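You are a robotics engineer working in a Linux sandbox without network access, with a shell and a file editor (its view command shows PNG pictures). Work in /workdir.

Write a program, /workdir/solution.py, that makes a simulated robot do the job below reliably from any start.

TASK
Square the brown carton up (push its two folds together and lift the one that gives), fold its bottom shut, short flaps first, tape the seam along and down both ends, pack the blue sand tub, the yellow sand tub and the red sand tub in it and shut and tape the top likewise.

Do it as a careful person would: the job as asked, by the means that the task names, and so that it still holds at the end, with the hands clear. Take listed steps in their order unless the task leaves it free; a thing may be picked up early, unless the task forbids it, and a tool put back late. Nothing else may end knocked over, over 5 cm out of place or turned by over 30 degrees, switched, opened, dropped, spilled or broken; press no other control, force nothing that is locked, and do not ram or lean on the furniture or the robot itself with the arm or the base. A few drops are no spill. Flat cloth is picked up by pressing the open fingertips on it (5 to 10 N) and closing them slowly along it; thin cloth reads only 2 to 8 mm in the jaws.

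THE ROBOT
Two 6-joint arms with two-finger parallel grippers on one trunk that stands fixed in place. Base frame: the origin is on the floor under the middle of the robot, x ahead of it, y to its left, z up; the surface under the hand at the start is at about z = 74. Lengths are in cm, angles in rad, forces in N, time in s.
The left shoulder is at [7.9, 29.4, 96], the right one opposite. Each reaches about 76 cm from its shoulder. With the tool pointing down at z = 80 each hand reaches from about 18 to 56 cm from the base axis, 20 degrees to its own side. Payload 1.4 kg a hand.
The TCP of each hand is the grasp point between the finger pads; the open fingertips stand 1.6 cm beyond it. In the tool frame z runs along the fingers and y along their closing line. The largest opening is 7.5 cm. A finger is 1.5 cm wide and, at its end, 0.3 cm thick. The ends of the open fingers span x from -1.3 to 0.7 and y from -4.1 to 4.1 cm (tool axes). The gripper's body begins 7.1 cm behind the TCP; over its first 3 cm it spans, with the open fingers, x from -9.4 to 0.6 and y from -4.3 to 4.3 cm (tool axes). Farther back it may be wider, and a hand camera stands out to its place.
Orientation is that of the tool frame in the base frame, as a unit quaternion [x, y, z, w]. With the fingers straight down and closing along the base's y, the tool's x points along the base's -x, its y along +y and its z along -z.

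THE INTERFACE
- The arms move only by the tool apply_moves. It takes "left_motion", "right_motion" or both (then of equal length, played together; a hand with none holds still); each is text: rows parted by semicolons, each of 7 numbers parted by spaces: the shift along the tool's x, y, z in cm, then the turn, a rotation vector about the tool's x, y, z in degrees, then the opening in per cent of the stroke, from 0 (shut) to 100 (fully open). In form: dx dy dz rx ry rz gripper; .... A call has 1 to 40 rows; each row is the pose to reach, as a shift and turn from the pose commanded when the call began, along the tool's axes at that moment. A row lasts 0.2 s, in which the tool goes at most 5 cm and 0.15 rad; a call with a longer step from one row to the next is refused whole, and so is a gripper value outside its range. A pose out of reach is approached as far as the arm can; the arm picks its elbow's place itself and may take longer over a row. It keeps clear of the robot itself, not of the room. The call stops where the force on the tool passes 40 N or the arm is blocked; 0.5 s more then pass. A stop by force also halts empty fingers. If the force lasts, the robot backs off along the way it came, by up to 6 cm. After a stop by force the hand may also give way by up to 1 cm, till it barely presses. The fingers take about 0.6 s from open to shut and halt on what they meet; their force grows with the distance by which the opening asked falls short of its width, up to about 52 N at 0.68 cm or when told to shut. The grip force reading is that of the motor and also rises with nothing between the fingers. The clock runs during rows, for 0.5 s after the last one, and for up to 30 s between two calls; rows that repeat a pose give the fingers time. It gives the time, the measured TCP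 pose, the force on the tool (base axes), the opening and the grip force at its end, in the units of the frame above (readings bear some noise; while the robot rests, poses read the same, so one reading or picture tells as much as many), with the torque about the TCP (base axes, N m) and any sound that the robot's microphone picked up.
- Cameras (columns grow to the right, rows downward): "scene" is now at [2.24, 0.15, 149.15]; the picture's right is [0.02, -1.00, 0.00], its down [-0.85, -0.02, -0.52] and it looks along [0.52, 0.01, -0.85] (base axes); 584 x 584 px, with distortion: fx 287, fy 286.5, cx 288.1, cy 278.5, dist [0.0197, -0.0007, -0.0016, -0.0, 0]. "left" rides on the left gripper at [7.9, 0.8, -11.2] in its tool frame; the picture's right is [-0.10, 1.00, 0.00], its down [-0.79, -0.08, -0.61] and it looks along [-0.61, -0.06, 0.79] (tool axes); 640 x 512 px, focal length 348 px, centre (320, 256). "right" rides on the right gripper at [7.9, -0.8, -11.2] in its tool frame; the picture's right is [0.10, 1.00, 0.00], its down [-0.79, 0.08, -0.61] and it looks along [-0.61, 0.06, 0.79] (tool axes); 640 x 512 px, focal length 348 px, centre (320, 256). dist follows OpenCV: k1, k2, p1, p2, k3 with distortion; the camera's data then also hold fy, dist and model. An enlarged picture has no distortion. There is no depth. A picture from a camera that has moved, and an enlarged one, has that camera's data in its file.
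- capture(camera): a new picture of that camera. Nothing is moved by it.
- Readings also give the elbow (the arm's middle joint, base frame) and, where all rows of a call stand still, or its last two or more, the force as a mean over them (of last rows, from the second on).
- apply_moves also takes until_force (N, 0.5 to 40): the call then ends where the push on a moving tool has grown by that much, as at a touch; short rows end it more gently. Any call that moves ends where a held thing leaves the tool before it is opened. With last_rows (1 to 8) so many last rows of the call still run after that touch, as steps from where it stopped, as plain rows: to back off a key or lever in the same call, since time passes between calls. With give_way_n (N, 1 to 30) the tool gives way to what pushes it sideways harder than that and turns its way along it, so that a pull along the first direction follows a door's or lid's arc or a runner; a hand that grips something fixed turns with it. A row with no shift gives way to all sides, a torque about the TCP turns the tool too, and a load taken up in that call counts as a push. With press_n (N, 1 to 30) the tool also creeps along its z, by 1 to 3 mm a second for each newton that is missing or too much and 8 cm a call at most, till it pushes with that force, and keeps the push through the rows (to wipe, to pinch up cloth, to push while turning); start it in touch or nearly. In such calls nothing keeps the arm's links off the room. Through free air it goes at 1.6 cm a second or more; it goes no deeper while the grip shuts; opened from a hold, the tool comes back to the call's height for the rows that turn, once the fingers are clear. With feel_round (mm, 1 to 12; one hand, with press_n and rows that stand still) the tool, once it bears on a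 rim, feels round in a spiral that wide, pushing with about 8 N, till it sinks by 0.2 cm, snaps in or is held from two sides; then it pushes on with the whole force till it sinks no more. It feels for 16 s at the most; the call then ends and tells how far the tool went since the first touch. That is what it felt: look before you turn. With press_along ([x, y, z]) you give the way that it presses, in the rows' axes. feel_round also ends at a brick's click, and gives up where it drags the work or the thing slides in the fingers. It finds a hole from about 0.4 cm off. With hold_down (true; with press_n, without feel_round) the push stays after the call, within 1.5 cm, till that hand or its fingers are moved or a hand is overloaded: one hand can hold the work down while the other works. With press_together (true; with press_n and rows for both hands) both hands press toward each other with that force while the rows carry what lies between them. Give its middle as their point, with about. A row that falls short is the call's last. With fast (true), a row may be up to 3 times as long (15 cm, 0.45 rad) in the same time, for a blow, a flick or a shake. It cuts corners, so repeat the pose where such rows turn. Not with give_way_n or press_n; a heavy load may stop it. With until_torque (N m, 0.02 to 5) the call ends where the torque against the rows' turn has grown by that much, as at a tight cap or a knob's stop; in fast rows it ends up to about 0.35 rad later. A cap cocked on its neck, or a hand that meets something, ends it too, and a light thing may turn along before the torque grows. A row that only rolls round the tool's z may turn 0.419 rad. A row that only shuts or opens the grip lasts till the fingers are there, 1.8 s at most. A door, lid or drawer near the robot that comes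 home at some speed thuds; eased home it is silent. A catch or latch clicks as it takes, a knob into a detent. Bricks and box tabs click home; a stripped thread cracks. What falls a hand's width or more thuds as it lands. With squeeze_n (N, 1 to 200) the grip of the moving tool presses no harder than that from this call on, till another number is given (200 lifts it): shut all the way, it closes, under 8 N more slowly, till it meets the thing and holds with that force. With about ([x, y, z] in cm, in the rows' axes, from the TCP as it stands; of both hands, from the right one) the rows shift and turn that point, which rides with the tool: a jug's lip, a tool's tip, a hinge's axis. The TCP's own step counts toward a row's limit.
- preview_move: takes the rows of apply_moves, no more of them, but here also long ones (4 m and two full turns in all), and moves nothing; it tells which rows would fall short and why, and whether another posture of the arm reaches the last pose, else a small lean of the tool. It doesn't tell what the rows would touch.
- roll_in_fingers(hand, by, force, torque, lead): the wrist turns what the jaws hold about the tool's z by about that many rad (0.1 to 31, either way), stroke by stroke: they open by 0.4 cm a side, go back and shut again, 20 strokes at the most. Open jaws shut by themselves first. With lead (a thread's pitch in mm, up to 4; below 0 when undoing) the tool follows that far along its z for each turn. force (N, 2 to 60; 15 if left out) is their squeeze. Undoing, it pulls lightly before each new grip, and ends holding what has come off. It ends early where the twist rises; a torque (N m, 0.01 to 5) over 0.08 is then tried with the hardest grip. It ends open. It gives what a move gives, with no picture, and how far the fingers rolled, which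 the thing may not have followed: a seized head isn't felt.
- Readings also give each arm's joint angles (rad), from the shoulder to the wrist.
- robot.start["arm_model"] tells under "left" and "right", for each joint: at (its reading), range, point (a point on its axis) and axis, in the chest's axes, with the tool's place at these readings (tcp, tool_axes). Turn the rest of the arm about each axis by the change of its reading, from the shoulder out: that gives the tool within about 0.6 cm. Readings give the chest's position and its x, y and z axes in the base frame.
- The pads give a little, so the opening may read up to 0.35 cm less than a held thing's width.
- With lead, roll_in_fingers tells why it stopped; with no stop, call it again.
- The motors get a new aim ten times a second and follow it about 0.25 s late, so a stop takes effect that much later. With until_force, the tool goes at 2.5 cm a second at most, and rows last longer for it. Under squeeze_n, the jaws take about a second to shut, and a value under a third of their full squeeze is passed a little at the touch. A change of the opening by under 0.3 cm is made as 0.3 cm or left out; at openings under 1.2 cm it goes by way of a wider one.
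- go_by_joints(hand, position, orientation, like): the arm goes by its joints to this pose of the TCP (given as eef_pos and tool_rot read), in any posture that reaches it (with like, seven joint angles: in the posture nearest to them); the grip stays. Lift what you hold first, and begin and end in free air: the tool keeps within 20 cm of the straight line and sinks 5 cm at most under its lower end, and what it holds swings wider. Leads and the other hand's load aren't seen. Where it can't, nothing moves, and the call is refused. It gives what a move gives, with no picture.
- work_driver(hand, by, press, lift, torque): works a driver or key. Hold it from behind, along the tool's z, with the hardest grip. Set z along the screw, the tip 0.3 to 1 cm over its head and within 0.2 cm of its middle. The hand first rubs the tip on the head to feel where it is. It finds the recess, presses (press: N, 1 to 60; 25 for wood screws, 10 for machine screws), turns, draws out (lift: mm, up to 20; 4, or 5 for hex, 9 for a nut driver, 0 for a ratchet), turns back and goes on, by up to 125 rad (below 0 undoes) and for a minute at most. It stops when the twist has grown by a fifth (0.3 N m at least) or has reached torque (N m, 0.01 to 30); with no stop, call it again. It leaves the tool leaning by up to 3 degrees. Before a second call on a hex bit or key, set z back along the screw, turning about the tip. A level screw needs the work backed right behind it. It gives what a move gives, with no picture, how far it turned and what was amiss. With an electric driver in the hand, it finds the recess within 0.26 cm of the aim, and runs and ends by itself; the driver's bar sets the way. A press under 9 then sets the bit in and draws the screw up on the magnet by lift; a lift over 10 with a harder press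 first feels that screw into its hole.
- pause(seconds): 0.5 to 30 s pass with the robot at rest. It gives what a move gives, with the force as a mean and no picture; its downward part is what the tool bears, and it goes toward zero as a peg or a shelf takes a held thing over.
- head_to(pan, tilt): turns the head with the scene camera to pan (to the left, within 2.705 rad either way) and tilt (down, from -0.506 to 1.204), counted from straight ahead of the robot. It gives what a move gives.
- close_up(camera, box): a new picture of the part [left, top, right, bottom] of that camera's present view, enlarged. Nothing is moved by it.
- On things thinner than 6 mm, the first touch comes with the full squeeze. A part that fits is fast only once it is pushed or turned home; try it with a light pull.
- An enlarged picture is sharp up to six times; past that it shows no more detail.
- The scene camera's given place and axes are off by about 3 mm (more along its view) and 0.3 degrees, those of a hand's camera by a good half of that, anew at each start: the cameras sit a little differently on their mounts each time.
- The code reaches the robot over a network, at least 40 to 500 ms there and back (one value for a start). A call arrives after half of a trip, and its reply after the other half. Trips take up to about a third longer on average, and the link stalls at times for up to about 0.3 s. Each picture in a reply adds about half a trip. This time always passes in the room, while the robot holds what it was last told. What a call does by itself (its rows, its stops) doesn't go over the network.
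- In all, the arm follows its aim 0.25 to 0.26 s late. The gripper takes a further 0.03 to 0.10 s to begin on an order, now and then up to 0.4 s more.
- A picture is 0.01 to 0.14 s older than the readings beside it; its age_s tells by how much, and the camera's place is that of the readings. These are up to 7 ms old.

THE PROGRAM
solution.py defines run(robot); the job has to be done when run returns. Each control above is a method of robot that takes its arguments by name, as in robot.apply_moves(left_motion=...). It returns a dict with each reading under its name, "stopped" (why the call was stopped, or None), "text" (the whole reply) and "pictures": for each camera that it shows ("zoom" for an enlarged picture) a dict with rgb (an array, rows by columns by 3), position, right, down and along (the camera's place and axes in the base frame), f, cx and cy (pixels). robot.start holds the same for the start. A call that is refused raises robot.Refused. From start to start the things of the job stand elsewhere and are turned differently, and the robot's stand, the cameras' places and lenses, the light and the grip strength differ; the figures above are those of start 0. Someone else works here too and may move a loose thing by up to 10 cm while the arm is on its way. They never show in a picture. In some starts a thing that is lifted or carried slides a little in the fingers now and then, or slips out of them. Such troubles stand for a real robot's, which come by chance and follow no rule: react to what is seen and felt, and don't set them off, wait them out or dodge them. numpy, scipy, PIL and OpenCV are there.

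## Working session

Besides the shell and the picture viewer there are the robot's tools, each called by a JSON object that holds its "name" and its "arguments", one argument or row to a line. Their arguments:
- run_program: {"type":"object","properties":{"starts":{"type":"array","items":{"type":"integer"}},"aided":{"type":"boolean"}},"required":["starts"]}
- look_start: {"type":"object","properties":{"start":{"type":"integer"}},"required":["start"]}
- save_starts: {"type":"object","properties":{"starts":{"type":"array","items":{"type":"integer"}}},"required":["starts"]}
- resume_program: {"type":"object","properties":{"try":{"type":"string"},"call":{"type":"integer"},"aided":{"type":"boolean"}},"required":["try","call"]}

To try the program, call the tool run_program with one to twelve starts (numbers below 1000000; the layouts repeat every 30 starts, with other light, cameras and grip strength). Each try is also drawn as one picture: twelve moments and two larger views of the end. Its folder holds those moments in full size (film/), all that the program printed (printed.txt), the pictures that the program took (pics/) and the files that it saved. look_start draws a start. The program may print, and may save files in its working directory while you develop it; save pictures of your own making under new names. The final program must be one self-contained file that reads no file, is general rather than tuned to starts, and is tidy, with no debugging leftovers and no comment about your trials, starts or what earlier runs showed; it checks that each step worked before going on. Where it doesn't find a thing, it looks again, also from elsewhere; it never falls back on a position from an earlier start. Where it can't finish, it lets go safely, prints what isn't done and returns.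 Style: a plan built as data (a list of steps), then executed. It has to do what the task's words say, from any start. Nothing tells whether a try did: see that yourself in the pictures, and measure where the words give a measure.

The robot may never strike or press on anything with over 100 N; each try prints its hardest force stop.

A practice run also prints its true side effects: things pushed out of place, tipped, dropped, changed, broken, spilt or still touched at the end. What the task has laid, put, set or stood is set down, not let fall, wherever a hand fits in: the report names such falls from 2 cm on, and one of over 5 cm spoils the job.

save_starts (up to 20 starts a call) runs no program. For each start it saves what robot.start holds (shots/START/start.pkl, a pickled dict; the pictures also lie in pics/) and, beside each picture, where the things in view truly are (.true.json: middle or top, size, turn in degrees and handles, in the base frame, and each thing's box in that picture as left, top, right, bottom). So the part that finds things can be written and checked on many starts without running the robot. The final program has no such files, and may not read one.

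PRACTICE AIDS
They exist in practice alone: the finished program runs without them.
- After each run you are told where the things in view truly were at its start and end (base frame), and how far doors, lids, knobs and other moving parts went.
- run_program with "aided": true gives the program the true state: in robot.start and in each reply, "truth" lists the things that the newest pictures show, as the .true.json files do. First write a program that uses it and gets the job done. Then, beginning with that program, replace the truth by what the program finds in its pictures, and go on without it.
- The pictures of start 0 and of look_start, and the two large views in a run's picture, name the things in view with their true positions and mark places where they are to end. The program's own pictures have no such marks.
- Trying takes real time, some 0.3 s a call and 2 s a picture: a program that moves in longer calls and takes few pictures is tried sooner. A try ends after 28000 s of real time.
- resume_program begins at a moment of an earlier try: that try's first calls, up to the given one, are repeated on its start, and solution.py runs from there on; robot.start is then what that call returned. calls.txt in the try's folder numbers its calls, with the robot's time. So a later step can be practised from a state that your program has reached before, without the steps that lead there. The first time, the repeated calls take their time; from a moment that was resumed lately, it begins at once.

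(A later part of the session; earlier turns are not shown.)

{"name": "run_program", "arguments": {
  "starts": [140,141,142,143,144,145,146,147,148,149,150,151]
}}

```text
start 140: the program ran to its end; ended at 1393 s after 613 calls; force stops 0; side effects: none; picture: runs/112_start140/film.png
truly, at the start (base frame, cm): blue sand tub middle [49.9, 13.5, 76.5], turned -109.0 degrees; brown carton inside top [47.9, -21.5, 81.8], turned -73.0 degrees; yellow sand tub middle [52.6, 4.1, 76.5], turned -72.0 degrees; red sand tub middle [58.8, 11.7, 76.5], turned -103.0 degrees; brown carton left bottom flap middle [43.0, -19.4, 74.8], turned to 0.0 degrees (shut 90.0, open 0.0); brown carton front bottom flap middle [43.7, -22.8, 74.2], turned to 0.0 degrees (shut 90.0, open 0.0); brown carton left wall middle [51.1, -16.8, 74.8], turned to 2.0 degrees (shut 90.0, open 0.0); brown carton left top flap middle [59.2, -14.3, 74.8], turned to 0.0 degrees (shut 90.0, open 0.0); brown carton back bottom flap middle [48.1, -37.2, 75.1], turned to 0.0 degrees (shut 90.0, open 0.0); brown carton front top flap middle [60.6, -17.6, 74.2], turned to 0.0 degrees (shut 90.0, open 0.0); brown carton back wall middle [56.6, -34.5, 75.1], turned to 178.0 degrees (shut 90.0, open 0.0); folded yellow t-shirt middle [56.8, 35.8, 77.1], turned -89.0 degrees; folded yellow t-shirt middle [57.9, 35.1, 75.0], turned -91.0 degrees; order tray middle [53.8, 8.7, 74.6], turned -91.0 degrees; brown carton back top flap middle [65.1, -31.9, 75.1], turned to 0.0 degrees (shut 90.0, open 0.0)
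truly, at the end (base frame, cm): brown carton middle [56.4, -16.9, 79.2], turned -50.0 degrees; red sand tub middle [54.4, -27.6, 76.8], turned 174.0 degrees; brown carton back wall middle [44.8, -27.0, 79.2], turned to 91.1 degrees (shut 90.0, open 0.0); brown carton back top flap middle [47.7, -24.6, 84.3], turned to 90.2 degrees (shut 90.0, open 0.0); folded yellow t-shirt middle [56.8, 35.8, 77.1], turned -89.0 degrees; folded yellow t-shirt middle [57.9, 35.1, 75.0], turned -91.0 degrees; brown carton right top flap middle [55.3, -27.6, 83.9], turned to 89.9 degrees (shut 90.0, open 0.0); brown carton back bottom flap middle [47.7, -24.6, 74.2], turned to 90.0 degrees (shut 90.0, open 0.0); brown carton left top flap middle [45.9, -16.3, 83.9], turned to 89.9 degrees (shut 90.0, open 0.0)
truly, parts that move: brown carton left bottom flap turns from 90 (shut) to 0 (open) degrees: 0 at the start, 0 to 141.9 on the way, 89.7 at the end; brown carton front bottom flap turns from 90 (shut) to 0 (open) degrees: 0 at the start, -35.3 to 90.3 on the way, 89.9 at the end; brown carton left wall turns from 90 (shut) to 0 (open) degrees: 2 at the start, 2 to 135 on the way, 88.9 at the end; brown carton left top flap turns from 90 (shut) to 0 (open) degrees: 0 at the start, 0 to 127.1 on the way, 89.9 at the end; brown carton back bottom flap turns from 90 (shut) to 0 (open) degrees: 0 at the start, -20 to 90.3 on the way, 90 at the end; brown carton front top flap turns from 90 (shut) to 0 (open) degrees: 0 at the start, -23.2 to 90.3 on the way, 90.2 at the end; brown carton back wall turns from 90 (shut) to 0 (open) degrees: 178 at the start, 45 to 178 on the way, 91.1 at the end; brown carton back top flap turns from 90 (shut) to 0 (open) degrees: 0 at the start, -34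 to 90.3 on the way, 90.2 at the end
The carton is packed and taped.

start 141: the program ran to its end; ended at 1291 s after 615 calls; force stops 0; side effects: none; picture: runs/112_start141/film.png
truly, at the start (base frame, cm): brown carton middle [47.1, -15.4, 74.2], turned -92.0 degrees; blue sand tub middle [47.1, 15.3, 76.5], turned -116.0 degrees; brown carton inside top [42.6, -15.2, 81.8], turned -92.0 degrees; yellow sand tub middle [48.7, 5.6, 76.5], turned -78.0 degrees; red sand tub middle [55.8, 12.6, 76.5], turned -109.0 degrees; brown carton left bottom flap middle [38.7, -11.6, 74.8], turned to 0.0 degrees (shut 90.0, open 0.0); brown carton front bottom flap middle [38.2, -15.1, 74.2], turned to 0.0 degrees (shut 90.0, open 0.0); brown carton back bottom flap middle [37.8, -30.1, 75.1], turned to 0.0 degrees (shut 90.0, open 0.0); brown carton left wall middle [47.2, -11.9, 74.8], turned to 2.0 degrees (shut 90.0, open 0.0); brown carton back wall middle [46.6, -30.4, 75.1], turned to 178.0 degrees (shut 90.0, open 0.0); folded yellow t-shirt middle [51.8, 35.8, 77.1], turned -89.0 degrees; folded yellow t-shirt middle [52.9, 35.1, 75.0], turned -91.0 degrees; brown carton left top flap middle [55.7, -12.1, 74.8], turned to 0.0 degrees (shut 90.0, open 0.0); brown carton front top flap middle [56.0, -15.7, 74.2], turned to 0.0 degrees (shut 90.0, open 0.0); brown carton back top flap middle [55.5, -30.6, 75.1], turned to 0.0 degrees (shut 90.0, open 0.0); order tray middle [50.5, 10.2, 74.6], turned -97.0 degrees
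truly, at the end (base frame, cm): red sand tub middle [51.1, -28.4, 76.8], turned -149.0 degrees; brown carton back wall middle [41.4, -27.8, 79.2], turned to 91.1 degrees (shut 90.0, open 0.0); folded yellow t-shirt middle [51.8, 35.8, 77.1], turned -89.0 degrees; brown carton back top flap middle [44.3, -25.3, 84.3], turned to 90.2 degrees (shut 90.0, open 0.0); folded yellow t-shirt middle [52.9, 35.1, 75.0], turned -91.0 degrees; brown carton right top flap middle [51.9, -28.3, 83.9], turned to 89.9 degrees (shut 90.0, open 0.0); brown carton left top flap middle [42.4, -17.1, 83.9], turned to 89.9 degrees (shut 90.0, open 0.0); brown carton right wall middle [54.5, -31.2, 79.2], turned to 88.9 degrees (shut 90.0, open 0.0); red tape gun middle [55.5, -54.4, 76.9], turned 1.0 degrees; brown carton front top flap middle [50.0, -20.1, 84.3], turned to 90.2 degrees (shut 90.0, open 0.0)
truly, parts that move: brown carton left bottom flap turns from 90 (shut) to 0 (open) degrees: 0 at the start, 0 to 145.8 on the way, 89.7 at the end; brown carton front bottom flap turns from 90 (shut) to 0 (open) degrees: 0 at the start, -35.3 to 90.3 on the way, 90 at the end; brown carton back bottom flap turns from 90 (shut) to 0 (open) degrees: 0 at the start, -19.6 to 90.3 on the way, 90 at the end; brown carton left wall turns from 90 (shut) to 0 (open) degrees: 2 at the start, 2 to 135 on the way, 88.9 at the end; brown carton back wall turns from 90 (shut) to 0 (open) degrees: 178 at the start, 45 to 178 on the way, 91.1 at the end; brown carton left top flap turns from 90 (shut) to 0 (open) degrees: 0 at the start, 0 to 125.8 on the way, 89.9 at the end; brown carton front top flap turns from 90 (shut) to 0 (open) degrees: 0 at the start, -22.2 to 90.3 on the way, 90.2 at the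 end; brown carton back top flap turns from 90 (shut) to 0 (open) degrees: 0 at the start, -34.3 to 90.3 on the way, 90.2 at the end
The carton is packed and taped.

start 142: the program ran to its end; ended at 1213 s after 613 calls; force stops 0; side effects: none; picture: runs/112_start142/film.png
truly, at the start (base frame, cm): brown carton middle [47.8, -11.4, 74.2], turned -76.0 degrees; blue sand tub middle [46.9, 18.2, 76.5], turned -111.0 degrees; brown carton inside top [43.5, -12.4, 81.8], turned -76.0 degrees; yellow sand tub middle [49.4, 8.7, 76.5], turned -73.0 degrees; red sand tub middle [55.8, 16.2, 76.5], turned -104.0 degrees; brown carton front bottom flap middle [39.2, -13.5, 74.2], turned to 0.0 degrees (shut 90.0, open 0.0); brown carton left bottom flap middle [38.8, -9.9, 74.8], turned to 0.0 degrees (shut 90.0, open 0.0); brown carton back bottom flap middle [42.7, -28.0, 75.1], turned to 0.0 degrees (shut 90.0, open 0.0); brown carton left wall middle [47.0, -8.0, 74.8], turned to 2.0 degrees (shut 90.0, open 0.0); brown carton back wall middle [51.4, -25.9, 75.1], turned to 178.0 degrees (shut 90.0, open 0.0); brown carton left top flap middle [55.3, -6.0, 74.8], turned to 0.0 degrees (shut 90.0, open 0.0); brown carton front top flap middle [56.5, -9.3, 74.2], turned to 0.0 degrees (shut 90.0, open 0.0); brown carton back top flap middle [60.0, -23.8, 75.1], turned to 0.0 degrees (shut 90.0, open 0.0); folded yellow t-shirt middle [51.8, 40.8, 77.1], turned -89.0 degrees; folded yellow t-shirt middle [52.9, 40.1, 75.0], turned -91.0 degrees; order tray middle [50.7, 13.3, 74.6], turned -92.0 degrees
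truly, at the end (base frame, cm): red sand tub middle [51.6, -27.3, 76.8], turned -176.0 degrees; folded yellow t-shirt middle [51.8, 40.8, 77.1], turned -89.0 degrees; brown carton back wall middle [42.0, -27.1, 79.2], turned to 91.1 degrees (shut 90.0, open 0.0); brown carton back top flap middle [44.9, -24.6, 84.3], turned to 90.2 degrees (shut 90.0, open 0.0); folded yellow t-shirt middle [52.9, 40.1, 75.0], turned -91.0 degrees; brown carton right top flap middle [52.5, -27.5, 83.9], turned to 89.9 degrees (shut 90.0, open 0.0); red tape gun middle [54.0, -50.0, 76.9], turned -13.0 degrees; brown carton back bottom flap middle [44.9, -24.6, 74.2], turned to 90.0 degrees (shut 90.0, open 0.0); brown carton left top flap middle [42.9, -16.4, 83.9], turned to 89.9 degrees (shut 90.0, open 0.0); tea towel middle [52.7, -68.9, 76.0], its own corners [[41.5, -69.5, 74.1], [50.6, -73.7, 74.1], [65.6, -71.3, 74.1], [51.3, -71.4, 79.6]], 20% lying open; brown carton right wall middle [55.1, -30.3, 79.2], turned to 88.9 degrees (shut 90.0, open 0.0)
truly, parts that move: brown carton front bottom flap turns from 90 (shut) to 0 (open) degrees: 0 at the start, -34.9 to 90.2 on the way, 90 at the end; brown carton left bottom flap turns from 90 (shut) to 0 (open) degrees: 0 at the start, 0 to 145.2 on the way, 89.7 at the end; brown carton back bottom flap turns from 90 (shut) to 0 (open) degrees: 0 at the start, -19.9 to 90.3 on the way, 90 at the end; brown carton left wall turns from 90 (shut) to 0 (open) degrees: 2 at the start, 2 to 135 on the way, 88.9 at the end; brown carton back wall turns from 90 (shut) to 0 (open) degrees: 178 at the start, 45 to 178 on the way, 91.1 at the end; brown carton left top flap turns from 90 (shut) to 0 (open) degrees: 0 at the start, 0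 to 125.4 on the way, 89.9 at the end; brown carton front top flap turns from 90 (shut) to 0 (open) degrees: 0 at the start, -21.6 to 90.3 on the way, 90.2 at the end; brown carton back top flap turns from 90 (shut) to 0 (open) degrees: 0 at the start, -34.2 to 90.3 on the way, 90.2 at the end
The carton is packed and taped.

start 143: the program ran to its end; ended at 1495 s after 603 calls; force stops 0; side effects: none; picture: runs/112_start143/film.png
truly, at the start (base frame, cm): brown carton middle [41.4, -25.7, 74.2], turned -85.0 degrees; blue sand tub middle [49.1, 4.8, 76.5], turned -113.0 degrees; brown carton inside top [36.9, -26.0, 81.8], turned -85.0 degrees; yellow sand tub middle [51.3, -4.8, 76.5], turned -75.0 degrees; red sand tub middle [58.0, 2.5, 76.5], turned -106.0 degrees; brown carton left bottom flap middle [32.6, -22.9, 74.8], turned to 0.0 degrees (shut 90.0, open 0.0); brown carton front bottom flap middle [32.5, -26.4, 74.2], turned to 0.0 degrees (shut 90.0, open 0.0); brown carton left wall middle [41.0, -22.2, 74.8], turned to 2.0 degrees (shut 90.0, open 0.0); brown carton back bottom flap middle [33.8, -41.4, 75.1], turned to 0.0 degrees (shut 90.0, open 0.0); brown carton back wall middle [42.7, -40.6, 75.1], turned to 178.0 degrees (shut 90.0, open 0.0); brown carton left top flap middle [49.5, -21.4, 74.8], turned to 0.0 degrees (shut 90.0, open 0.0); brown carton front top flap middle [50.2, -24.9, 74.2], turned to 0.0 degrees (shut 90.0, open 0.0); brown carton back top flap middle [51.5, -39.8, 75.1], turned to 0.0 degrees (shut 90.0, open 0.0); folded yellow t-shirt middle [46.8, 25.8, 77.1], turned -89.0 degrees; folded yellow t-shirt middle [47.9, 25.1, 75.0], turned -91.0 degrees; order tray middle [52.8,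 -0.2, 74.6], turned -94.0 degrees
truly, at the end (base frame, cm): brown carton middle [52.4, -20.1, 79.2], turned -49.0 degrees; blue sand tub middle [47.0, -24.6, 76.4], turned -116.0 degrees; yellow sand tub middle [41.5, -20.5, 76.8], turned 86.0 degrees; red sand tub middle [51.0, -31.0, 76.8], turned -173.0 degrees; brown carton back wall middle [41.1, -30.5, 79.2], turned to 91.1 degrees (shut 90.0, open 0.0); brown carton back top flap middle [43.9, -28.0, 84.3], turned to 90.1 degrees (shut 90.0, open 0.0); folded yellow t-shirt middle [46.8, 25.8, 77.1], turned -89.0 degrees; folded yellow t-shirt middle [47.9, 25.1, 75.0], turned -91.0 degrees; brown carton right top flap middle [51.6, -30.9, 83.9], turned to 89.9 degrees (shut 90.0, open 0.0); brown carton left top flap middle [41.9, -19.8, 83.9], turned to 89.9 degrees (shut 90.0, open 0.0); brown carton back bottom flap middle [43.9, -28.0, 74.2], turned to 90.0 degrees (shut 90.0, open 0.0); brown carton right wall middle [54.1, -33.7, 79.2], turned to 88.9 degrees (shut 90.0, open 0.0); brown carton front top flap middle [49.5, -22.7, 84.3], turned to 90.2 degrees (shut 90.0, open 0.0); brown carton left wall middle [39.3, -16.9, 79.2], turned to 88.9 degrees (shut 90.0, open 0.0); red tape gun middle [50.7, -66.8, 76.9], turned -7.0 degrees
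truly, parts that move: brown carton left bottom flap turns from 90 (shut) to 0 (open) degrees: 0 at the start, 0 to 146.1 on the way, 89.7 at the end; brown carton front bottom flap turns from 90 (shut) to 0 (open) degrees: 0 at the start, -35 to 90.3 on the way, 90 at the end; brown carton left wall turns from 90 (shut) to 0 (open) degrees: 2 at the start, 2 to 135 on the way, 88.9 at the end; brown carton back bottom flap turns from 90 (shut) to 0 (open) degrees: 0 at the start, -19.1 to 90.3 on the way, 90 at the end; brown carton back wall turns from 90 (shut) to 0 (open) degrees: 178 at the start, 45 to 178 on the way, 91.1 at the end; brown carton left top flap turns from 90 (shut) to 0 (open) degrees: 0 at the start, 0 to 125.7 on the way, 89.9 at the end; brown carton front top flap turns from 90 (shut) to 0 (open) degrees: 0 at the start, -23.1 to 90.3 on the way, 90.2 at the end; brown carton back top flap turns from 90 (shut) to 0 (open) degrees: 0 at the start, -33.7 to 90.3 on the way, 90.1 at the end
The carton is packed and taped.

start 144: the program ran to its end; ended at 1480 s after 616 calls; force stops 0; side effects: none; picture: runs/112_start144/film.png
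truly, at the start (base frame, cm): blue sand tub middle [49.1, 12.9, 76.5], turned -103.0 degrees; brown carton inside top [44.1, -16.6, 81.8], turned -94.0 degrees; yellow sand tub middle [52.9, 3.9, 76.5], turned -65.0 degrees; red sand tub middle [58.3, 12.2, 76.5], turned -96.0 degrees; brown carton front bottom flap middle [39.7, -16.3, 74.2], turned to 0.0 degrees (shut 90.0, open 0.0); brown carton left bottom flap middle [40.3, -12.8, 74.8], turned to 0.0 degrees (shut 90.0, open 0.0); brown carton back bottom flap middle [38.6, -31.2, 75.1], turned to 0.0 degrees (shut 90.0, open 0.0); brown carton left wall middle [48.8, -13.4, 74.8], turned to 2.0 degrees (shut 90.0, open 0.0); folded yellow t-shirt middle [51.8, 35.8, 77.1], turned -89.0 degrees; brown carton back wall middle [47.5, -31.9, 75.1], turned to 178.0 degrees (shut 90.0, open 0.0); folded yellow t-shirt middle [52.9, 35.1, 75.0], turned -91.0 degrees; brown carton left top flap middle [57.3, -14.0, 74.8], turned to 0.0 degrees (shut 90.0, open 0.0); brown carton front top flap middle [57.4, -17.5, 74.2], turned to 0.0 degrees (shut 90.0, open 0.0); brown carton back top flap middle [56.4, -32.5, 75.1], turned to 0.0 degrees (shut 90.0, open 0.0)
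truly, at the end (base frame, cm): red sand tub middle [50.5, -27.9, 76.8], turned -137.0 degrees; brown carton back wall middle [41.0, -27.4, 79.2], turned to 91.2 degrees (shut 90.0, open 0.0); folded yellow t-shirt middle [51.8, 35.8, 77.1], turned -89.0 degrees; brown carton back top flap middle [43.9, -24.9, 84.3], turned to 90.2 degrees (shut 90.0, open 0.0); folded yellow t-shirt middle [52.9, 35.1, 75.0], turned -91.0 degrees; brown carton right top flap middle [51.5, -27.8, 83.9], turned to 89.9 degrees (shut 90.0, open 0.0); brown carton back bottom flap middle [43.9, -24.9, 74.2], turned to 90.0 degrees (shut 90.0, open 0.0); brown carton left top flap middle [41.9, -16.7, 83.9], turned to 89.9 degrees (shut 90.0, open 0.0); brown carton right wall middle [54.0, -30.7, 79.2], turned to 88.8 degrees (shut 90.0, open 0.0)
truly, parts that move: brown carton front bottom flap turns from 90 (shut) to 0 (open) degrees: 0 at the start, -34.8 to 90.3 on the way, 89.9 at the end; brown carton left bottom flap turns from 90 (shut) to 0 (open) degrees: 0 at the start, 0 to 146.1 on the way, 89.7 at the end; brown carton back bottom flap turns from 90 (shut) to 0 (open) degrees: 0 at the start, -20.7 to 90.3 on the way, 90 at the end; brown carton left wall turns from 90 (shut) to 0 (open) degrees: 2 at the start, 2 to 135 on the way, 88.8 at the end; brown carton back wall turns from 90 (shut) to 0 (open) degrees: 178 at the start, 45 to 178 on the way, 91.2 at the end; brown carton left top flap turns from 90 (shut) to 0 (open) degrees: 0 at the start, 0 to 128.2 on the way, 89.9 at the end; brown carton front top flap turns from 90 (shut) to 0 (open) degrees: 0 at the start, -23.1 to 90.3 on the way, 90.2 at the end; brown carton back top flap turns from 90 (shut) to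 0 (open) degrees: 0 at the start, -34.1 to 90.3 on the way, 90.2 at the end
The carton is packed and taped.

start 145: the program ran to its end; ended at 1337 s after 615 calls; force stops 0; side effects: none; picture: runs/112_start145/film.png
truly, at the start (base frame, cm): brown carton middle [46.5, -6.0, 74.2], turned -90.0 degrees; blue sand tub middle [44.5, 23.7, 76.5], turned -109.0 degrees; brown carton inside top [42.0, -6.0, 81.8], turned -90.0 degrees; yellow sand tub middle [47.3, 14.3, 76.5], turned -71.0 degrees; red sand tub middle [53.5, 22.0, 76.5], turned -102.0 degrees; brown carton front bottom flap middle [37.6, -6.0, 74.2], turned to 0.0 degrees (shut 90.0, open 0.0); brown carton left bottom flap middle [38.0, -2.5, 74.8], turned to 0.0 degrees (shut 90.0, open 0.0); brown carton back bottom flap middle [37.6, -21.0, 75.1], turned to 0.0 degrees (shut 90.0, open 0.0); brown carton left wall middle [46.5, -2.5, 74.8], turned to 2.0 degrees (shut 90.0, open 0.0); order tray middle [48.5, 19.0, 74.6], turned -90.0 degrees; brown carton back wall middle [46.5, -21.0, 75.1], turned to 178.0 degrees (shut 90.0, open 0.0); brown carton left top flap middle [55.0, -2.5, 74.8], turned to 0.0 degrees (shut 90.0, open 0.0); brown carton front top flap middle [55.4, -6.0, 74.2], turned to 0.0 degrees (shut 90.0, open 0.0); brown carton back top flap middle [55.4, -21.0, 75.1], turned to 0.0 degrees (shut 90.0, open 0.0); folded yellow t-shirt middle [46.8, 45.8, 77.1], turned -89.0 degrees; folded yellow t-shirt middle [47.9, 45.1, 75.0], turned -91.0 degrees
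truly, at the end (base frame, cm): red sand tub middle [52.0, -22.3, 76.8], turned -154.0 degrees; folded yellow t-shirt middle [46.8, 45.8, 77.1], turned -89.0 degrees; folded yellow t-shirt middle [47.9, 45.1, 75.0], turned -91.0 degrees; tea towel middle [47.6, -64.0, 75.8], its own corners [[36.5, -64.5, 74.1], [45.6, -68.7, 74.1], [60.7, -66.1, 74.1], [46.1, -66.7, 79.3]], 20% lying open; red tape gun middle [50.7, -43.8, 76.9], turned 6.0 degrees; brown carton back wall middle [42.4, -21.8, 79.2], turned to 91.1 degrees (shut 90.0, open 0.0); order tray middle [48.5, 19.0, 74.6], turned -90.0 degrees; brown carton back top flap middle [45.4, -19.4, 84.3], turned to 90.2 degrees (shut 90.0, open 0.0); brown carton right top flap middle [52.9, -22.5, 83.9], turned to 89.9 degrees (shut 90.0, open 0.0)
truly, parts that move: brown carton front bottom flap turns from 90 (shut) to 0 (open) degrees: 0 at the start, -34.9 to 90.3 on the way, 89.9 at the end; brown carton left bottom flap turns from 90 (shut) to 0 (open) degrees: 0 at the start, 0 to 144.5 on the way, 89.7 at the end; brown carton back bottom flap turns from 90 (shut) to 0 (open) degrees: 0 at the start, -19.2 to 90.3 on the way, 90 at the end; brown carton left wall turns from 90 (shut) to 0 (open) degrees: 2 at the start, 2 to 135 on the way, 88.9 at the end; brown carton back wall turns from 90 (shut) to 0 (open) degrees: 178 at the start, 45 to 178 on the way, 91.1 at the end; brown carton left top flap turns from 90 (shut) to 0 (open) degrees: 0 at the start, 0 to 123.6 on the way, 89.9 at the end; brown carton front top flap turns from 90 (shut) to 0 (open) degrees: 0 at the start, -20.4 to 90.3 on the way, 90.2 at the end; brown carton back top flap turns from 90 (shut) to 0 (open) degrees: 0 at the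 start, -34.4 to 90.3 on the way, 90.2 at the end
The carton is packed and taped.

start 146: the program ran to its end; ended at 1294 s after 615 calls; force stops 0; side effects: none; picture: runs/112_start146/film.png
truly, at the start (base frame, cm): brown carton middle [48.4, -17.9, 74.2], turned -90.0 degrees; blue sand tub middle [50.8, 14.2, 76.5], turned -122.0 degrees; brown carton inside top [44.0, -17.9, 81.8], turned -90.0 degrees; yellow sand tub middle [51.3, 4.4, 76.5], turned -84.0 degrees; red sand tub middle [59.1, 10.5, 76.5], turned -115.0 degrees; brown carton left bottom flap middle [39.9, -14.4, 74.8], turned to 0.0 degrees (shut 90.0, open 0.0); brown carton front bottom flap middle [39.6, -17.9, 74.2], turned to 0.0 degrees (shut 90.0, open 0.0); brown carton left wall middle [48.4, -14.4, 74.8], turned to 2.0 degrees (shut 90.0, open 0.0); brown carton back bottom flap middle [39.6, -32.9, 75.1], turned to 0.0 degrees (shut 90.0, open 0.0); brown carton back wall middle [48.5, -32.9, 75.1], turned to 178.0 degrees (shut 90.0, open 0.0); brown carton left top flap middle [56.9, -14.4, 74.8], turned to 0.0 degrees (shut 90.0, open 0.0); brown carton front top flap middle [57.3, -17.9, 74.2], turned to 0.0 degrees (shut 90.0, open 0.0); order tray middle [53.6, 8.7, 74.6], turned -103.0 degrees; brown carton back top flap middle [57.3, -32.9, 75.1], turned to 0.0 degrees (shut 90.0, open 0.0); folded yellow t-shirt middle [51.8, 35.8, 77.1], turned -89.0 degrees; folded yellow t-shirt middle [52.9, 35.1, 75.0], turned -91.0 degrees
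truly, at the end (base frame, cm): brown carton middle [53.4, -17.0, 79.2], turned -49.0 degrees; red sand tub middle [51.8, -27.6, 76.8], turned -155.0 degrees; folded yellow t-shirt middle [51.8, 35.8, 77.1], turned -89.0 degrees; brown carton back wall middle [42.1, -27.4, 79.2], turned to 91.1 degrees (shut 90.0, open 0.0); brown carton back top flap middle [44.9, -24.8, 84.3], turned to 90.2 degrees (shut 90.0, open 0.0); folded yellow t-shirt middle [52.9, 35.1, 75.0], turned -91.0 degrees; brown carton right top flap middle [52.6, -27.8, 83.9], turned to 89.9 degrees (shut 90.0, open 0.0); brown carton left top flap middle [42.9, -16.6, 83.9], turned to 89.9 degrees (shut 90.0, open 0.0); brown carton right wall middle [55.1, -30.6, 79.2], turned to 88.9 degrees (shut 90.0, open 0.0)
truly, parts that move: brown carton left bottom flap turns from 90 (shut) to 0 (open) degrees: 0 at the start, 0 to 145.6 on the way, 89.7 at the end; brown carton front bottom flap turns from 90 (shut) to 0 (open) degrees: 0 at the start, -35.3 to 90.3 on the way, 90 at the end; brown carton left wall turns from 90 (shut) to 0 (open) degrees: 2 at the start, 2 to 135 on the way, 88.9 at the end; brown carton back bottom flap turns from 90 (shut) to 0 (open) degrees: 0 at the start, -19.1 to 90.3 on the way, 90 at the end; brown carton back wall turns from 90 (shut) to 0 (open) degrees: 178 at the start, 45 to 178 on the way, 91.1 at the end; brown carton left top flap turns from 90 (shut) to 0 (open) degrees: 0 at the start, 0 to 124.5 on the way, 89.9 at the end; brown carton front top flap turns from 90 (shut) to 0 (open) degrees: 0 at the start, -22.2 to 90.3 on the way, 90.2 at the end; brown carton back top flap turns from 90 (shut) to 0 (open) degrees: 0 at the start, -34.4 to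 90.3 on the way, 90.2 at the end
The carton is packed and taped.

start 147: the program ran to its end; ended at 1330 s after 614 calls; force stops 0; side effects: none; picture: runs/112_start147/film.png
truly, at the start (base frame, cm): brown carton middle [51.5, -7.3, 74.2], turned -89.0 degrees; blue sand tub middle [50.7, 25.7, 76.5], turned -129.0 degrees; brown carton inside top [47.0, -7.4, 81.8], turned -89.0 degrees; yellow sand tub middle [50.0, 15.9, 76.5], turned -92.0 degrees; red sand tub middle [58.5, 21.0, 76.5], turned -123.0 degrees; brown carton left bottom flap middle [42.9, -4.0, 74.8], turned to 0.0 degrees (shut 90.0, open 0.0); brown carton front bottom flap middle [42.6, -7.5, 74.2], turned to 0.0 degrees (shut 90.0, open 0.0); brown carton back bottom flap middle [42.9, -22.5, 75.1], turned to 0.0 degrees (shut 90.0, open 0.0); brown carton left wall middle [51.4, -3.8, 74.8], turned to 2.0 degrees (shut 90.0, open 0.0); brown carton right bottom flap middle [43.4, -26.0, 74.4], turned to -0.0 degrees (shut 90.0, open 0.0); folded yellow t-shirt middle [51.8, 45.8, 77.1], turned -89.0 degrees; brown carton back wall middle [51.8, -22.3, 75.1], turned to 178.0 degrees (shut 90.0, open 0.0); folded yellow t-shirt middle [52.9, 45.1, 75.0], turned -91.0 degrees; brown carton left top flap middle [59.9, -3.6, 74.8], turned to 0.0 degrees (shut 90.0, open 0.0); brown carton front top flap middle [60.3, -7.1, 74.2], turned to 0.0 degrees (shut 90.0, open 0.0); order tray middle [52.8, 19.9, 74.6], turned -111.0 degrees
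truly, at the end (base frame, cm): brown carton middle [53.5, -11.2, 79.2], turned -51.0 degrees; red sand tub middle [51.3, -21.9, 76.8], turned -159.0 degrees; folded yellow t-shirt middle [51.8, 45.8, 77.1], turned -89.0 degrees; folded yellow t-shirt middle [52.9, 45.1, 75.0], turned -91.0 degrees; brown carton back wall middle [41.7, -21.2, 79.2], turned to 91.1 degrees (shut 90.0, open 0.0); tea towel middle [52.7, -63.9, 75.9], its own corners [[41.3, -64.6, 74.1], [50.6, -68.7, 74.1], [65.7, -66.2, 74.1], [51.7, -66.4, 79.8]], 20% lying open; brown carton back top flap middle [44.7, -18.8, 84.3], turned to 90.2 degrees (shut 90.0, open 0.0); order tray middle [52.8, 19.9, 74.6], turned -111.0 degrees
truly, parts that move: brown carton left bottom flap turns from 90 (shut) to 0 (open) degrees: 0 at the start, 0 to 145.1 on the way, 89.7 at the end; brown carton front bottom flap turns from 90 (shut) to 0 (open) degrees: 0 at the start, -34.7 to 90.2 on the way, 90 at the end; brown carton back bottom flap turns from 90 (shut) to 0 (open) degrees: 0 at the start, -19.6 to 90.3 on the way, 90 at the end; brown carton left wall turns from 90 (shut) to 0 (open) degrees: 2 at the start, 2 to 135 on the way, 88.9 at the end; brown carton right bottom flap turns from 90 (shut) to 0 (open) degrees: -0 at the start, -0 to 151.3 on the way, 89.7 at the end; brown carton back wall turns from 90 (shut) to 0 (open) degrees: 178 at the start, 45 to 178 on the way, 91.1 at the end; brown carton left top flap turns from 90 (shut) to 0 (open) degrees: 0 at the start, 0 to 123.7 on the way, 89.9 at the end; brown carton front top flap turns from 90 (shut) to 0 (open) degrees: 0 at the start, -22.1 to 90.3 on the way, 90.2 at the end
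The carton is packed and taped.

start 148: the program ran to its end; ended at 1408 s after 604 calls; force stops 0; side effects: none; picture: runs/112_start148/film.png
truly, at the start (base frame, cm): brown carton middle [51.5, -16.0, 74.2], turned -90.0 degrees; blue sand tub middle [49.5, 13.7, 76.5], turned -109.0 degrees; brown carton inside top [47.0, -16.0, 81.8], turned -90.0 degrees; yellow sand tub middle [52.3, 4.3, 76.5], turned -71.0 degrees; red sand tub middle [58.5, 12.0, 76.5], turned -102.0 degrees; brown carton front bottom flap middle [42.6, -16.0, 74.2], turned to 0.0 degrees (shut 90.0, open 0.0); brown carton left bottom flap middle [43.0, -12.5, 74.8], turned to 0.0 degrees (shut 90.0, open 0.0); brown carton back bottom flap middle [42.6, -31.0, 75.1], turned to 0.0 degrees (shut 90.0, open 0.0); brown carton left wall middle [51.5, -12.5, 74.8], turned to 2.0 degrees (shut 90.0, open 0.0); brown carton back wall middle [51.5, -31.0, 75.1], turned to 178.0 degrees (shut 90.0, open 0.0); brown carton front top flap middle [60.4, -16.0, 74.2], turned to 0.0 degrees (shut 90.0, open 0.0); brown carton left top flap middle [60.0, -12.5, 74.8], turned to 0.0 degrees (shut 90.0, open 0.0); brown carton back top flap middle [60.4, -31.0, 75.1], turned to 0.0 degrees (shut 90.0, open 0.0); folded yellow t-shirt middle [51.8, 35.8, 77.1], turned -89.0 degrees; folded yellow t-shirt middle [52.9, 35.1, 75.0], turned -91.0 degrees; order tray middle [53.5, 9.0, 74.6], turned -90.0 degrees
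truly, at the end (base frame, cm): red sand tub middle [51.3, -27.3, 76.8], turned -113.0 degrees; brown carton back wall middle [41.6, -26.9, 79.2], turned to 91.2 degrees (shut 90.0, open 0.0); folded yellow t-shirt middle [51.8, 35.8, 77.1], turned -89.0 degrees; brown carton back top flap middle [44.5, -24.4, 84.3], turned to 90.2 degrees (shut 90.0, open 0.0); folded yellow t-shirt middle [52.9, 35.1, 75.0], turned -91.0 degrees; brown carton right top flap middle [52.1, -27.5, 83.9], turned to 89.9 degrees (shut 90.0, open 0.0); brown carton back bottom flap middle [44.5, -24.4, 74.2], turned to 90.0 degrees (shut 90.0, open 0.0); brown carton left top flap middle [42.6, -16.2, 83.9], turned to 89.9 degrees (shut 90.0, open 0.0); brown carton right wall middle [54.6, -30.3, 79.2], turned to 88.8 degrees (shut 90.0, open 0.0); red tape gun middle [56.3, -53.8, 76.9], turned 6.0 degrees
truly, parts that move: brown carton front bottom flap turns from 90 (shut) to 0 (open) degrees: 0 at the start, -35.2 to 90.3 on the way, 89.9 at the end; brown carton left bottom flap turns from 90 (shut) to 0 (open) degrees: 0 at the start, 0 to 145.8 on the way, 89.7 at the end; brown carton back bottom flap turns from 90 (shut) to 0 (open) degrees: 0 at the start, -19.1 to 90.3 on the way, 90 at the end; brown carton left wall turns from 90 (shut) to 0 (open) degrees: 2 at the start, 2 to 135 on the way, 88.8 at the end; brown carton back wall turns from 90 (shut) to 0 (open) degrees: 178 at the start, 45 to 178 on the way, 91.2 at the end; brown carton front top flap turns from 90 (shut) to 0 (open) degrees: 0 at the start, -20.7 to 90.3 on the way, 90.2 at the end; brown carton left top flap turns from 90 (shut) to 0 (open) degrees: 0 at the start, 0 to 123.3 on the way, 89.9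 at the end; brown carton back top flap turns from 90 (shut) to 0 (open) degrees: 0 at the start, -33.9 to 90.3 on the way, 90.2 at the end
The carton is packed and taped.

start 149: the program ran to its end; ended at 1231 s after 601 calls; force stops 0; side effects: none; picture: runs/112_start149/film.png
truly, at the start (base frame, cm): blue sand tub middle [49.5, 13.7, 76.5], turned -109.0 degrees; brown carton inside top [47.0, -16.0, 81.8], turned -90.0 degrees; yellow sand tub middle [52.3, 4.3, 76.5], turned -71.0 degrees; red sand tub middle [58.5, 12.0, 76.5], turned -102.0 degrees; folded yellow t-shirt middle [51.8, 35.8, 77.1], turned -89.0 degrees; folded yellow t-shirt middle [52.9, 35.1, 75.0], turned -91.0 degrees; brown carton left bottom flap middle [43.0, -12.5, 74.8], turned to 0.0 degrees (shut 90.0, open 0.0); brown carton front bottom flap middle [42.6, -16.0, 74.2], turned to 0.0 degrees (shut 90.0, open 0.0); brown carton left wall middle [51.5, -12.5, 74.8], turned to 2.0 degrees (shut 90.0, open 0.0); brown carton back bottom flap middle [42.6, -31.0, 75.1], turned to 0.0 degrees (shut 90.0, open 0.0); brown carton back wall middle [51.5, -31.0, 75.1], turned to 178.0 degrees (shut 90.0, open 0.0); order tray middle [53.5, 9.0, 74.6], turned -90.0 degrees; brown carton left top flap middle [60.0, -12.5, 74.8], turned to 0.0 degrees (shut 90.0, open 0.0); brown carton front top flap middle [60.4, -16.0, 74.2], turned to 0.0 degrees (shut 90.0, open 0.0)
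truly, at the end (base frame, cm): red sand tub middle [51.7, -27.1, 76.8], turned -142.0 degrees; brown carton back wall middle [42.0, -26.8, 79.2], turned to 91.1 degrees (shut 90.0, open 0.0); folded yellow t-shirt middle [51.8, 35.8, 77.1], turned -89.0 degrees; brown carton back top flap middle [44.9, -24.3, 84.3], turned to 90.2 degrees (shut 90.0, open 0.0); folded yellow t-shirt middle [52.9, 35.1, 75.0], turned -91.0 degrees; brown carton right top flap middle [52.5, -27.3, 83.9], turned to 89.9 degrees (shut 90.0, open 0.0); brown carton back bottom flap middle [44.9, -24.3, 74.2], turned to 90.0 degrees (shut 90.0, open 0.0); brown carton left top flap middle [43.0, -16.1, 83.9], turned to 89.9 degrees (shut 90.0, open 0.0); red tape gun middle [56.0, -53.7, 76.9], turned 6.0 degrees; brown carton right wall middle [55.0, -30.2, 79.2], turned to 88.9 degrees (shut 90.0, open 0.0)
truly, parts that move: brown carton left bottom flap turns from 90 (shut) to 0 (open) degrees: 0 at the start, 0 to 146.6 on the way, 89.7 at the end; brown carton front bottom flap turns from 90 (shut) to 0 (open) degrees: 0 at the start, -35.9 to 90.3 on the way, 89.9 at the end; brown carton left wall turns from 90 (shut) to 0 (open) degrees: 2 at the start, 2 to 135 on the way, 88.9 at the end; brown carton back bottom flap turns from 90 (shut) to 0 (open) degrees: 0 at the start, -18.9 to 90.3 on the way, 90 at the end; brown carton back wall turns from 90 (shut) to 0 (open) degrees: 178 at the start, 45 to 178 on the way, 91.1 at the end; brown carton left top flap turns from 90 (shut) to 0 (open) degrees: 0 at the start, 0 to 126.5 on the way, 89.9 at the end; brown carton front top flap turns from 90 (shut) to 0 (open) degrees: 0 at the start, -22.1 to 90.3 on the way, 90.2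 at the end; brown carton back top flap turns from 90 (shut) to 0 (open) degrees: 0 at the start, -35 to 90.3 on the way, 90.2 at the end
The carton is packed and taped.

start 150: the program ran to its end; ended at 1316 s after 637 calls; force stops 0; side effects: none; picture: runs/112_start150/film.png
truly, at the start (base frame, cm): brown carton middle [41.3, -13.9, 74.2], turned -98.0 degrees; blue sand tub middle [46.5, 21.0, 76.5], turned -107.0 degrees; brown carton inside top [36.9, -13.3, 81.8], turned -98.0 degrees; yellow sand tub middle [49.6, 11.7, 76.5], turned -69.0 degrees; red sand tub middle [55.6, 19.5, 76.5], turned -100.0 degrees; brown carton left bottom flap middle [33.4, -9.3, 74.8], turned to 0.0 degrees (shut 90.0, open 0.0); brown carton front bottom flap middle [32.5, -12.7, 74.2], turned to 0.0 degrees (shut 90.0, open 0.0); brown carton left wall middle [41.8, -10.5, 74.8], turned to 2.0 degrees (shut 90.0, open 0.0); brown carton back bottom flap middle [30.5, -27.6, 75.1], turned to 0.0 degrees (shut 90.0, open 0.0); brown carton left top flap middle [50.2, -11.6, 74.8], turned to 0.0 degrees (shut 90.0, open 0.0); brown carton back wall middle [39.3, -28.8, 75.1], turned to 178.0 degrees (shut 90.0, open 0.0); folded yellow t-shirt middle [46.8, 40.8, 77.1], turned -89.0 degrees; brown carton back top flap middle [48.1, -30.0, 75.1], turned to 0.0 degrees (shut 90.0, open 0.0); folded yellow t-shirt middle [47.9, 40.1, 75.0], turned -91.0 degrees; order tray middle [50.7, 16.4, 74.6], turned -88.0 degrees
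truly, at the end (base frame, cm): red sand tub middle [50.9, -27.8, 76.8], turned 150.0 degrees; folded yellow t-shirt middle [46.8, 40.8, 77.1], turned -89.0 degrees; folded yellow t-shirt middle [47.9, 40.1, 75.0], turned -91.0 degrees; brown carton back wall middle [41.2, -27.2, 79.2], turned to 91.1 degrees (shut 90.0, open 0.0); brown carton back top flap middle [44.1, -24.8, 84.3], turned to 90.2 degrees (shut 90.0, open 0.0); tea towel middle [47.7, -68.8, 75.8], its own corners [[36.3, -69.6, 74.1], [45.6, -73.7, 74.1], [60.8, -71.3, 74.1], [46.4, -71.1, 79.7]], 20% lying open; red tape gun middle [51.9, -51.6, 76.9], turned -8.0 degrees; brown carton right top flap middle [51.7, -27.9, 83.9], turned to 89.9 degrees (shut 90.0, open 0.0); brown carton back bottom flap middle [44.1, -24.8, 74.2], turned to 90.0 degrees (shut 90.0, open 0.0); brown carton left top flap middle [42.3, -16.5, 83.9], turned to 89.9 degrees (shut 90.0, open 0.0); brown carton right wall middle [54.2, -30.8, 79.2], turned to 88.9 degrees (shut 90.0, open 0.0); order tray middle [50.7, 16.4, 74.6], turned -88.0 degrees
truly, parts that move: brown carton left bottom flap turns from 90 (shut) to 0 (open) degrees: 0 at the start, 0 to 146.3 on the way, 89.7 at the end; brown carton front bottom flap turns from 90 (shut) to 0 (open) degrees: 0 at the start, -35.2 to 90.3 on the way, 89.9 at the end; brown carton left wall turns from 90 (shut) to 0 (open) degrees: 2 at the start, 2 to 135 on the way, 88.9 at the end; brown carton back bottom flap turns from 90 (shut) to 0 (open) degrees: 0 at the start, -19 to 90.3 on the way, 90 at the end; brown carton left top flap turns from 90 (shut) to 0 (open) degrees: 0 at the start, 0 to 126.1 on the way, 89.9 at the end; brown carton back wall turns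 from 90 (shut) to 0 (open) degrees: 178 at the start, 45 to 178 on the way, 91.1 at the end; brown carton back top flap turns from 90 (shut) to 0 (open) degrees: 0 at the start, -34 to 90.3 on the way, 90.2 at the end; brown carton front top flap turns from 90 (shut) to 0 (open) degrees: 0 at the start, -23.5 to 90.3 on the way, 90.2 at the end
Trouble with "pack the yellow tub": a move was stopped: stopped in row 1 (right hand): the held thing left the tool; the commanded pose is now the measured one.
The carton is packed and taped.

start 151: the program ran to its end; ended at 1297 s after 614 calls; force stops 0; side effects: none; picture: runs/112_start151/film.png
truly, at the start (base frame, cm): brown carton middle [46.4, -19.4, 74.2], turned -78.0 degrees; blue sand tub middle [48.6, 13.9, 76.5], turned -108.0 degrees; brown carton inside top [42.1, -20.3, 81.8], turned -78.0 degrees; yellow sand tub middle [51.6, 4.6, 76.5], turned -70.0 degrees; red sand tub middle [57.7, 12.4, 76.5], turned -101.0 degrees; brown carton left bottom flap middle [37.4, -17.7, 74.8], turned to 0.0 degrees (shut 90.0, open 0.0); brown carton front bottom flap middle [37.8, -21.3, 74.2], turned to 0.0 degrees (shut 90.0, open 0.0); brown carton left wall middle [45.7, -15.9, 74.8], turned to 2.0 degrees (shut 90.0, open 0.0); brown carton back bottom flap middle [41.0, -35.9, 75.1], turned to 0.0 degrees (shut 90.0, open 0.0); brown carton left top flap middle [54.0, -14.1, 74.8], turned to 0.0 degrees (shut 90.0, open 0.0); brown carton front top flap middle [55.1, -17.5, 74.2], turned to 0.0 degrees (shut 90.0, open 0.0); brown carton back wall middle [49.7, -34.0, 75.1], turned to 178.0 degrees (shut 90.0, open 0.0); order tray middle [52.7, 9.3, 74.6], turned -89.0 degrees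; brown carton back top flap middle [58.3, -32.1, 75.1], turned to 0.0 degrees (shut 90.0, open 0.0); folded yellow t-shirt middle [51.8, 35.8, 77.1], turned -89.0 degrees; folded yellow t-shirt middle [52.9, 35.1, 75.0], turned -91.0 degrees
truly, at the end (base frame, cm): red sand tub middle [51.6, -27.0, 76.8], turned -171.0 degrees; brown carton back wall middle [41.8, -26.8, 79.2], turned to 91.2 degrees (shut 90.0, open 0.0); folded yellow t-shirt middle [51.8, 35.8, 77.1], turned -89.0 degrees; brown carton back top flap middle [44.7, -24.3, 84.3], turned to 90.2 degrees (shut 90.0, open 0.0); folded yellow t-shirt middle [52.9, 35.1, 75.0], turned -91.0 degrees; brown carton right top flap middle [52.3, -27.3, 83.9], turned to 89.9 degrees (shut 90.0, open 0.0); brown carton left top flap middle [42.8, -16.1, 83.9], turned to 89.9 degrees (shut 90.0, open 0.0); brown carton right wall middle [54.8, -30.2, 79.2], turned to 88.8 degrees (shut 90.0, open 0.0)
truly, parts that move: brown carton left bottom flap turns from 90 (shut) to 0 (open) degrees: 0 at the start, 0 to 146.1 on the way, 89.7 at the end; brown carton front bottom flap turns from 90 (shut) to 0 (open) degrees: 0 at the start, -35.1 to 90.3 on the way, 90 at the end; brown carton left wall turns from 90 (shut) to 0 (open) degrees: 2 at the start, 2 to 135 on the way, 88.8 at the end; brown carton back bottom flap turns from 90 (shut) to 0 (open) degrees: 0 at the start, -20.2 to 90.3 on the way, 90 at the end; brown carton left top flap turns from 90 (shut) to 0 (open) degrees: 0 at the start, 0 to 126.4 on the way, 89.9 at the end; brown carton front top flap turns from 90 (shut) to 0 (open) degrees: 0 at the start, -23 to 90.3 on the way, 90.2 at the end; brown carton back wall turns from 90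 (shut) to 0 (open) degrees: 178 at the start, 45 to 178 on the way, 91.2 at the end; brown carton back top flap turns from 90 (shut) to 0 (open) degrees: 0 at the start, -34.1 to 90.3 on the way, 90.2 at the end
The carton is packed and taped.
```

```bash
cd /workdir; cat dev/verify.py; ./py dev/verify.py 112; for d in runs/112_*; do echo "$d: $(cat $d/printed.txt | tr '\n' '|' | cut -c1-300)"; done
```

```text
# usage: ./py dev/verify.py 103  -> tmp/v.png : per start bottom tape | tubs | top tape
import json,sys,glob,numpy as np,cv2
from PIL import Image, ImageDraw
g={'__name__':'lib'}; exec(compile(open('/workdir/tmp/final_v1.py').read(),'s','exec'),g); globals().update(g)
rows=[]
for d in sorted(glob.glob('runs/%s_start*'%sys.argv[1])):
    Z_=[]
    for f in sorted(glob.glob(d+'/pics/*zoom.png')):
        j=json.load(open(f[:-4]+'.json')); v=View(dict(j,rgb=np.zeros((2,2,3))))
        W,H=Image.open(f).size
        for z in (84.5,91.7):
            p=v.on_level(np.array([W/2,H/2]),z); w=W/v.scale(p)
            if 31<w<33: Z_.append((f,z)); break
    low=[f for f,z in Z_ if z<90]; high=[f for f,z in Z_ if z>90]
    print(d,len(high),len(low))
    if not high or len(low)<2: continue
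    tiles=[Image.open(f).convert('RGB').resize((300,300)) for f in (high[-1],low[-2],low[-1])]
    im=Image.new('RGB',(900,300))
    for k,t in enumerate(tiles): im.paste(t,(300*k,0))
    ImageDraw.Draw(im).text((3,3),d[5:],fill=(255,0,0)); rows.append(im)
n=(len(rows)+1)//2
out=Image.new('RGB',(1810,300*n),'white')
for k,r in enumerate(rows): out.paste(r,(910*(k%2),300*(k//2)))
out.save('tmp/v.png')
runs/112_start140 3 6
runs/112_start141 3 6
runs/112_start142 3 5
runs/112_start143 3 6
runs/112_start144 3 6
runs/112_start145 3 5
runs/112_start146 3 6
runs/112_start147 3 6
runs/112_start148 3 6
runs/112_start149 3 6
runs/112_start150 3 7
runs/112_start151 3 6
runs/112_start140: The carton is packed and taped.|
runs/112_start141: The carton is packed and taped.|
runs/112_start142: The carton is packed and taped.|
runs/112_start143: The carton is packed and taped.|
runs/112_start144: The carton is packed and taped.|
runs/112_start145: The carton is packed and taped.|
runs/112_start146: The carton is packed and taped.|
runs/112_start147: The carton is packed and taped.|
runs/112_start148: The carton is packed and taped.|
runs/112_start149: The carton is packed and taped.|
runs/112_start150: Trouble with "pack the yellow tub": a move was stopped: stopped in row 1 (right hand): the held thing left the tool; the commanded pose is now the measured one.|The carton is packed and taped.|
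runs/112_start151: The carton is packed and taped.|
```

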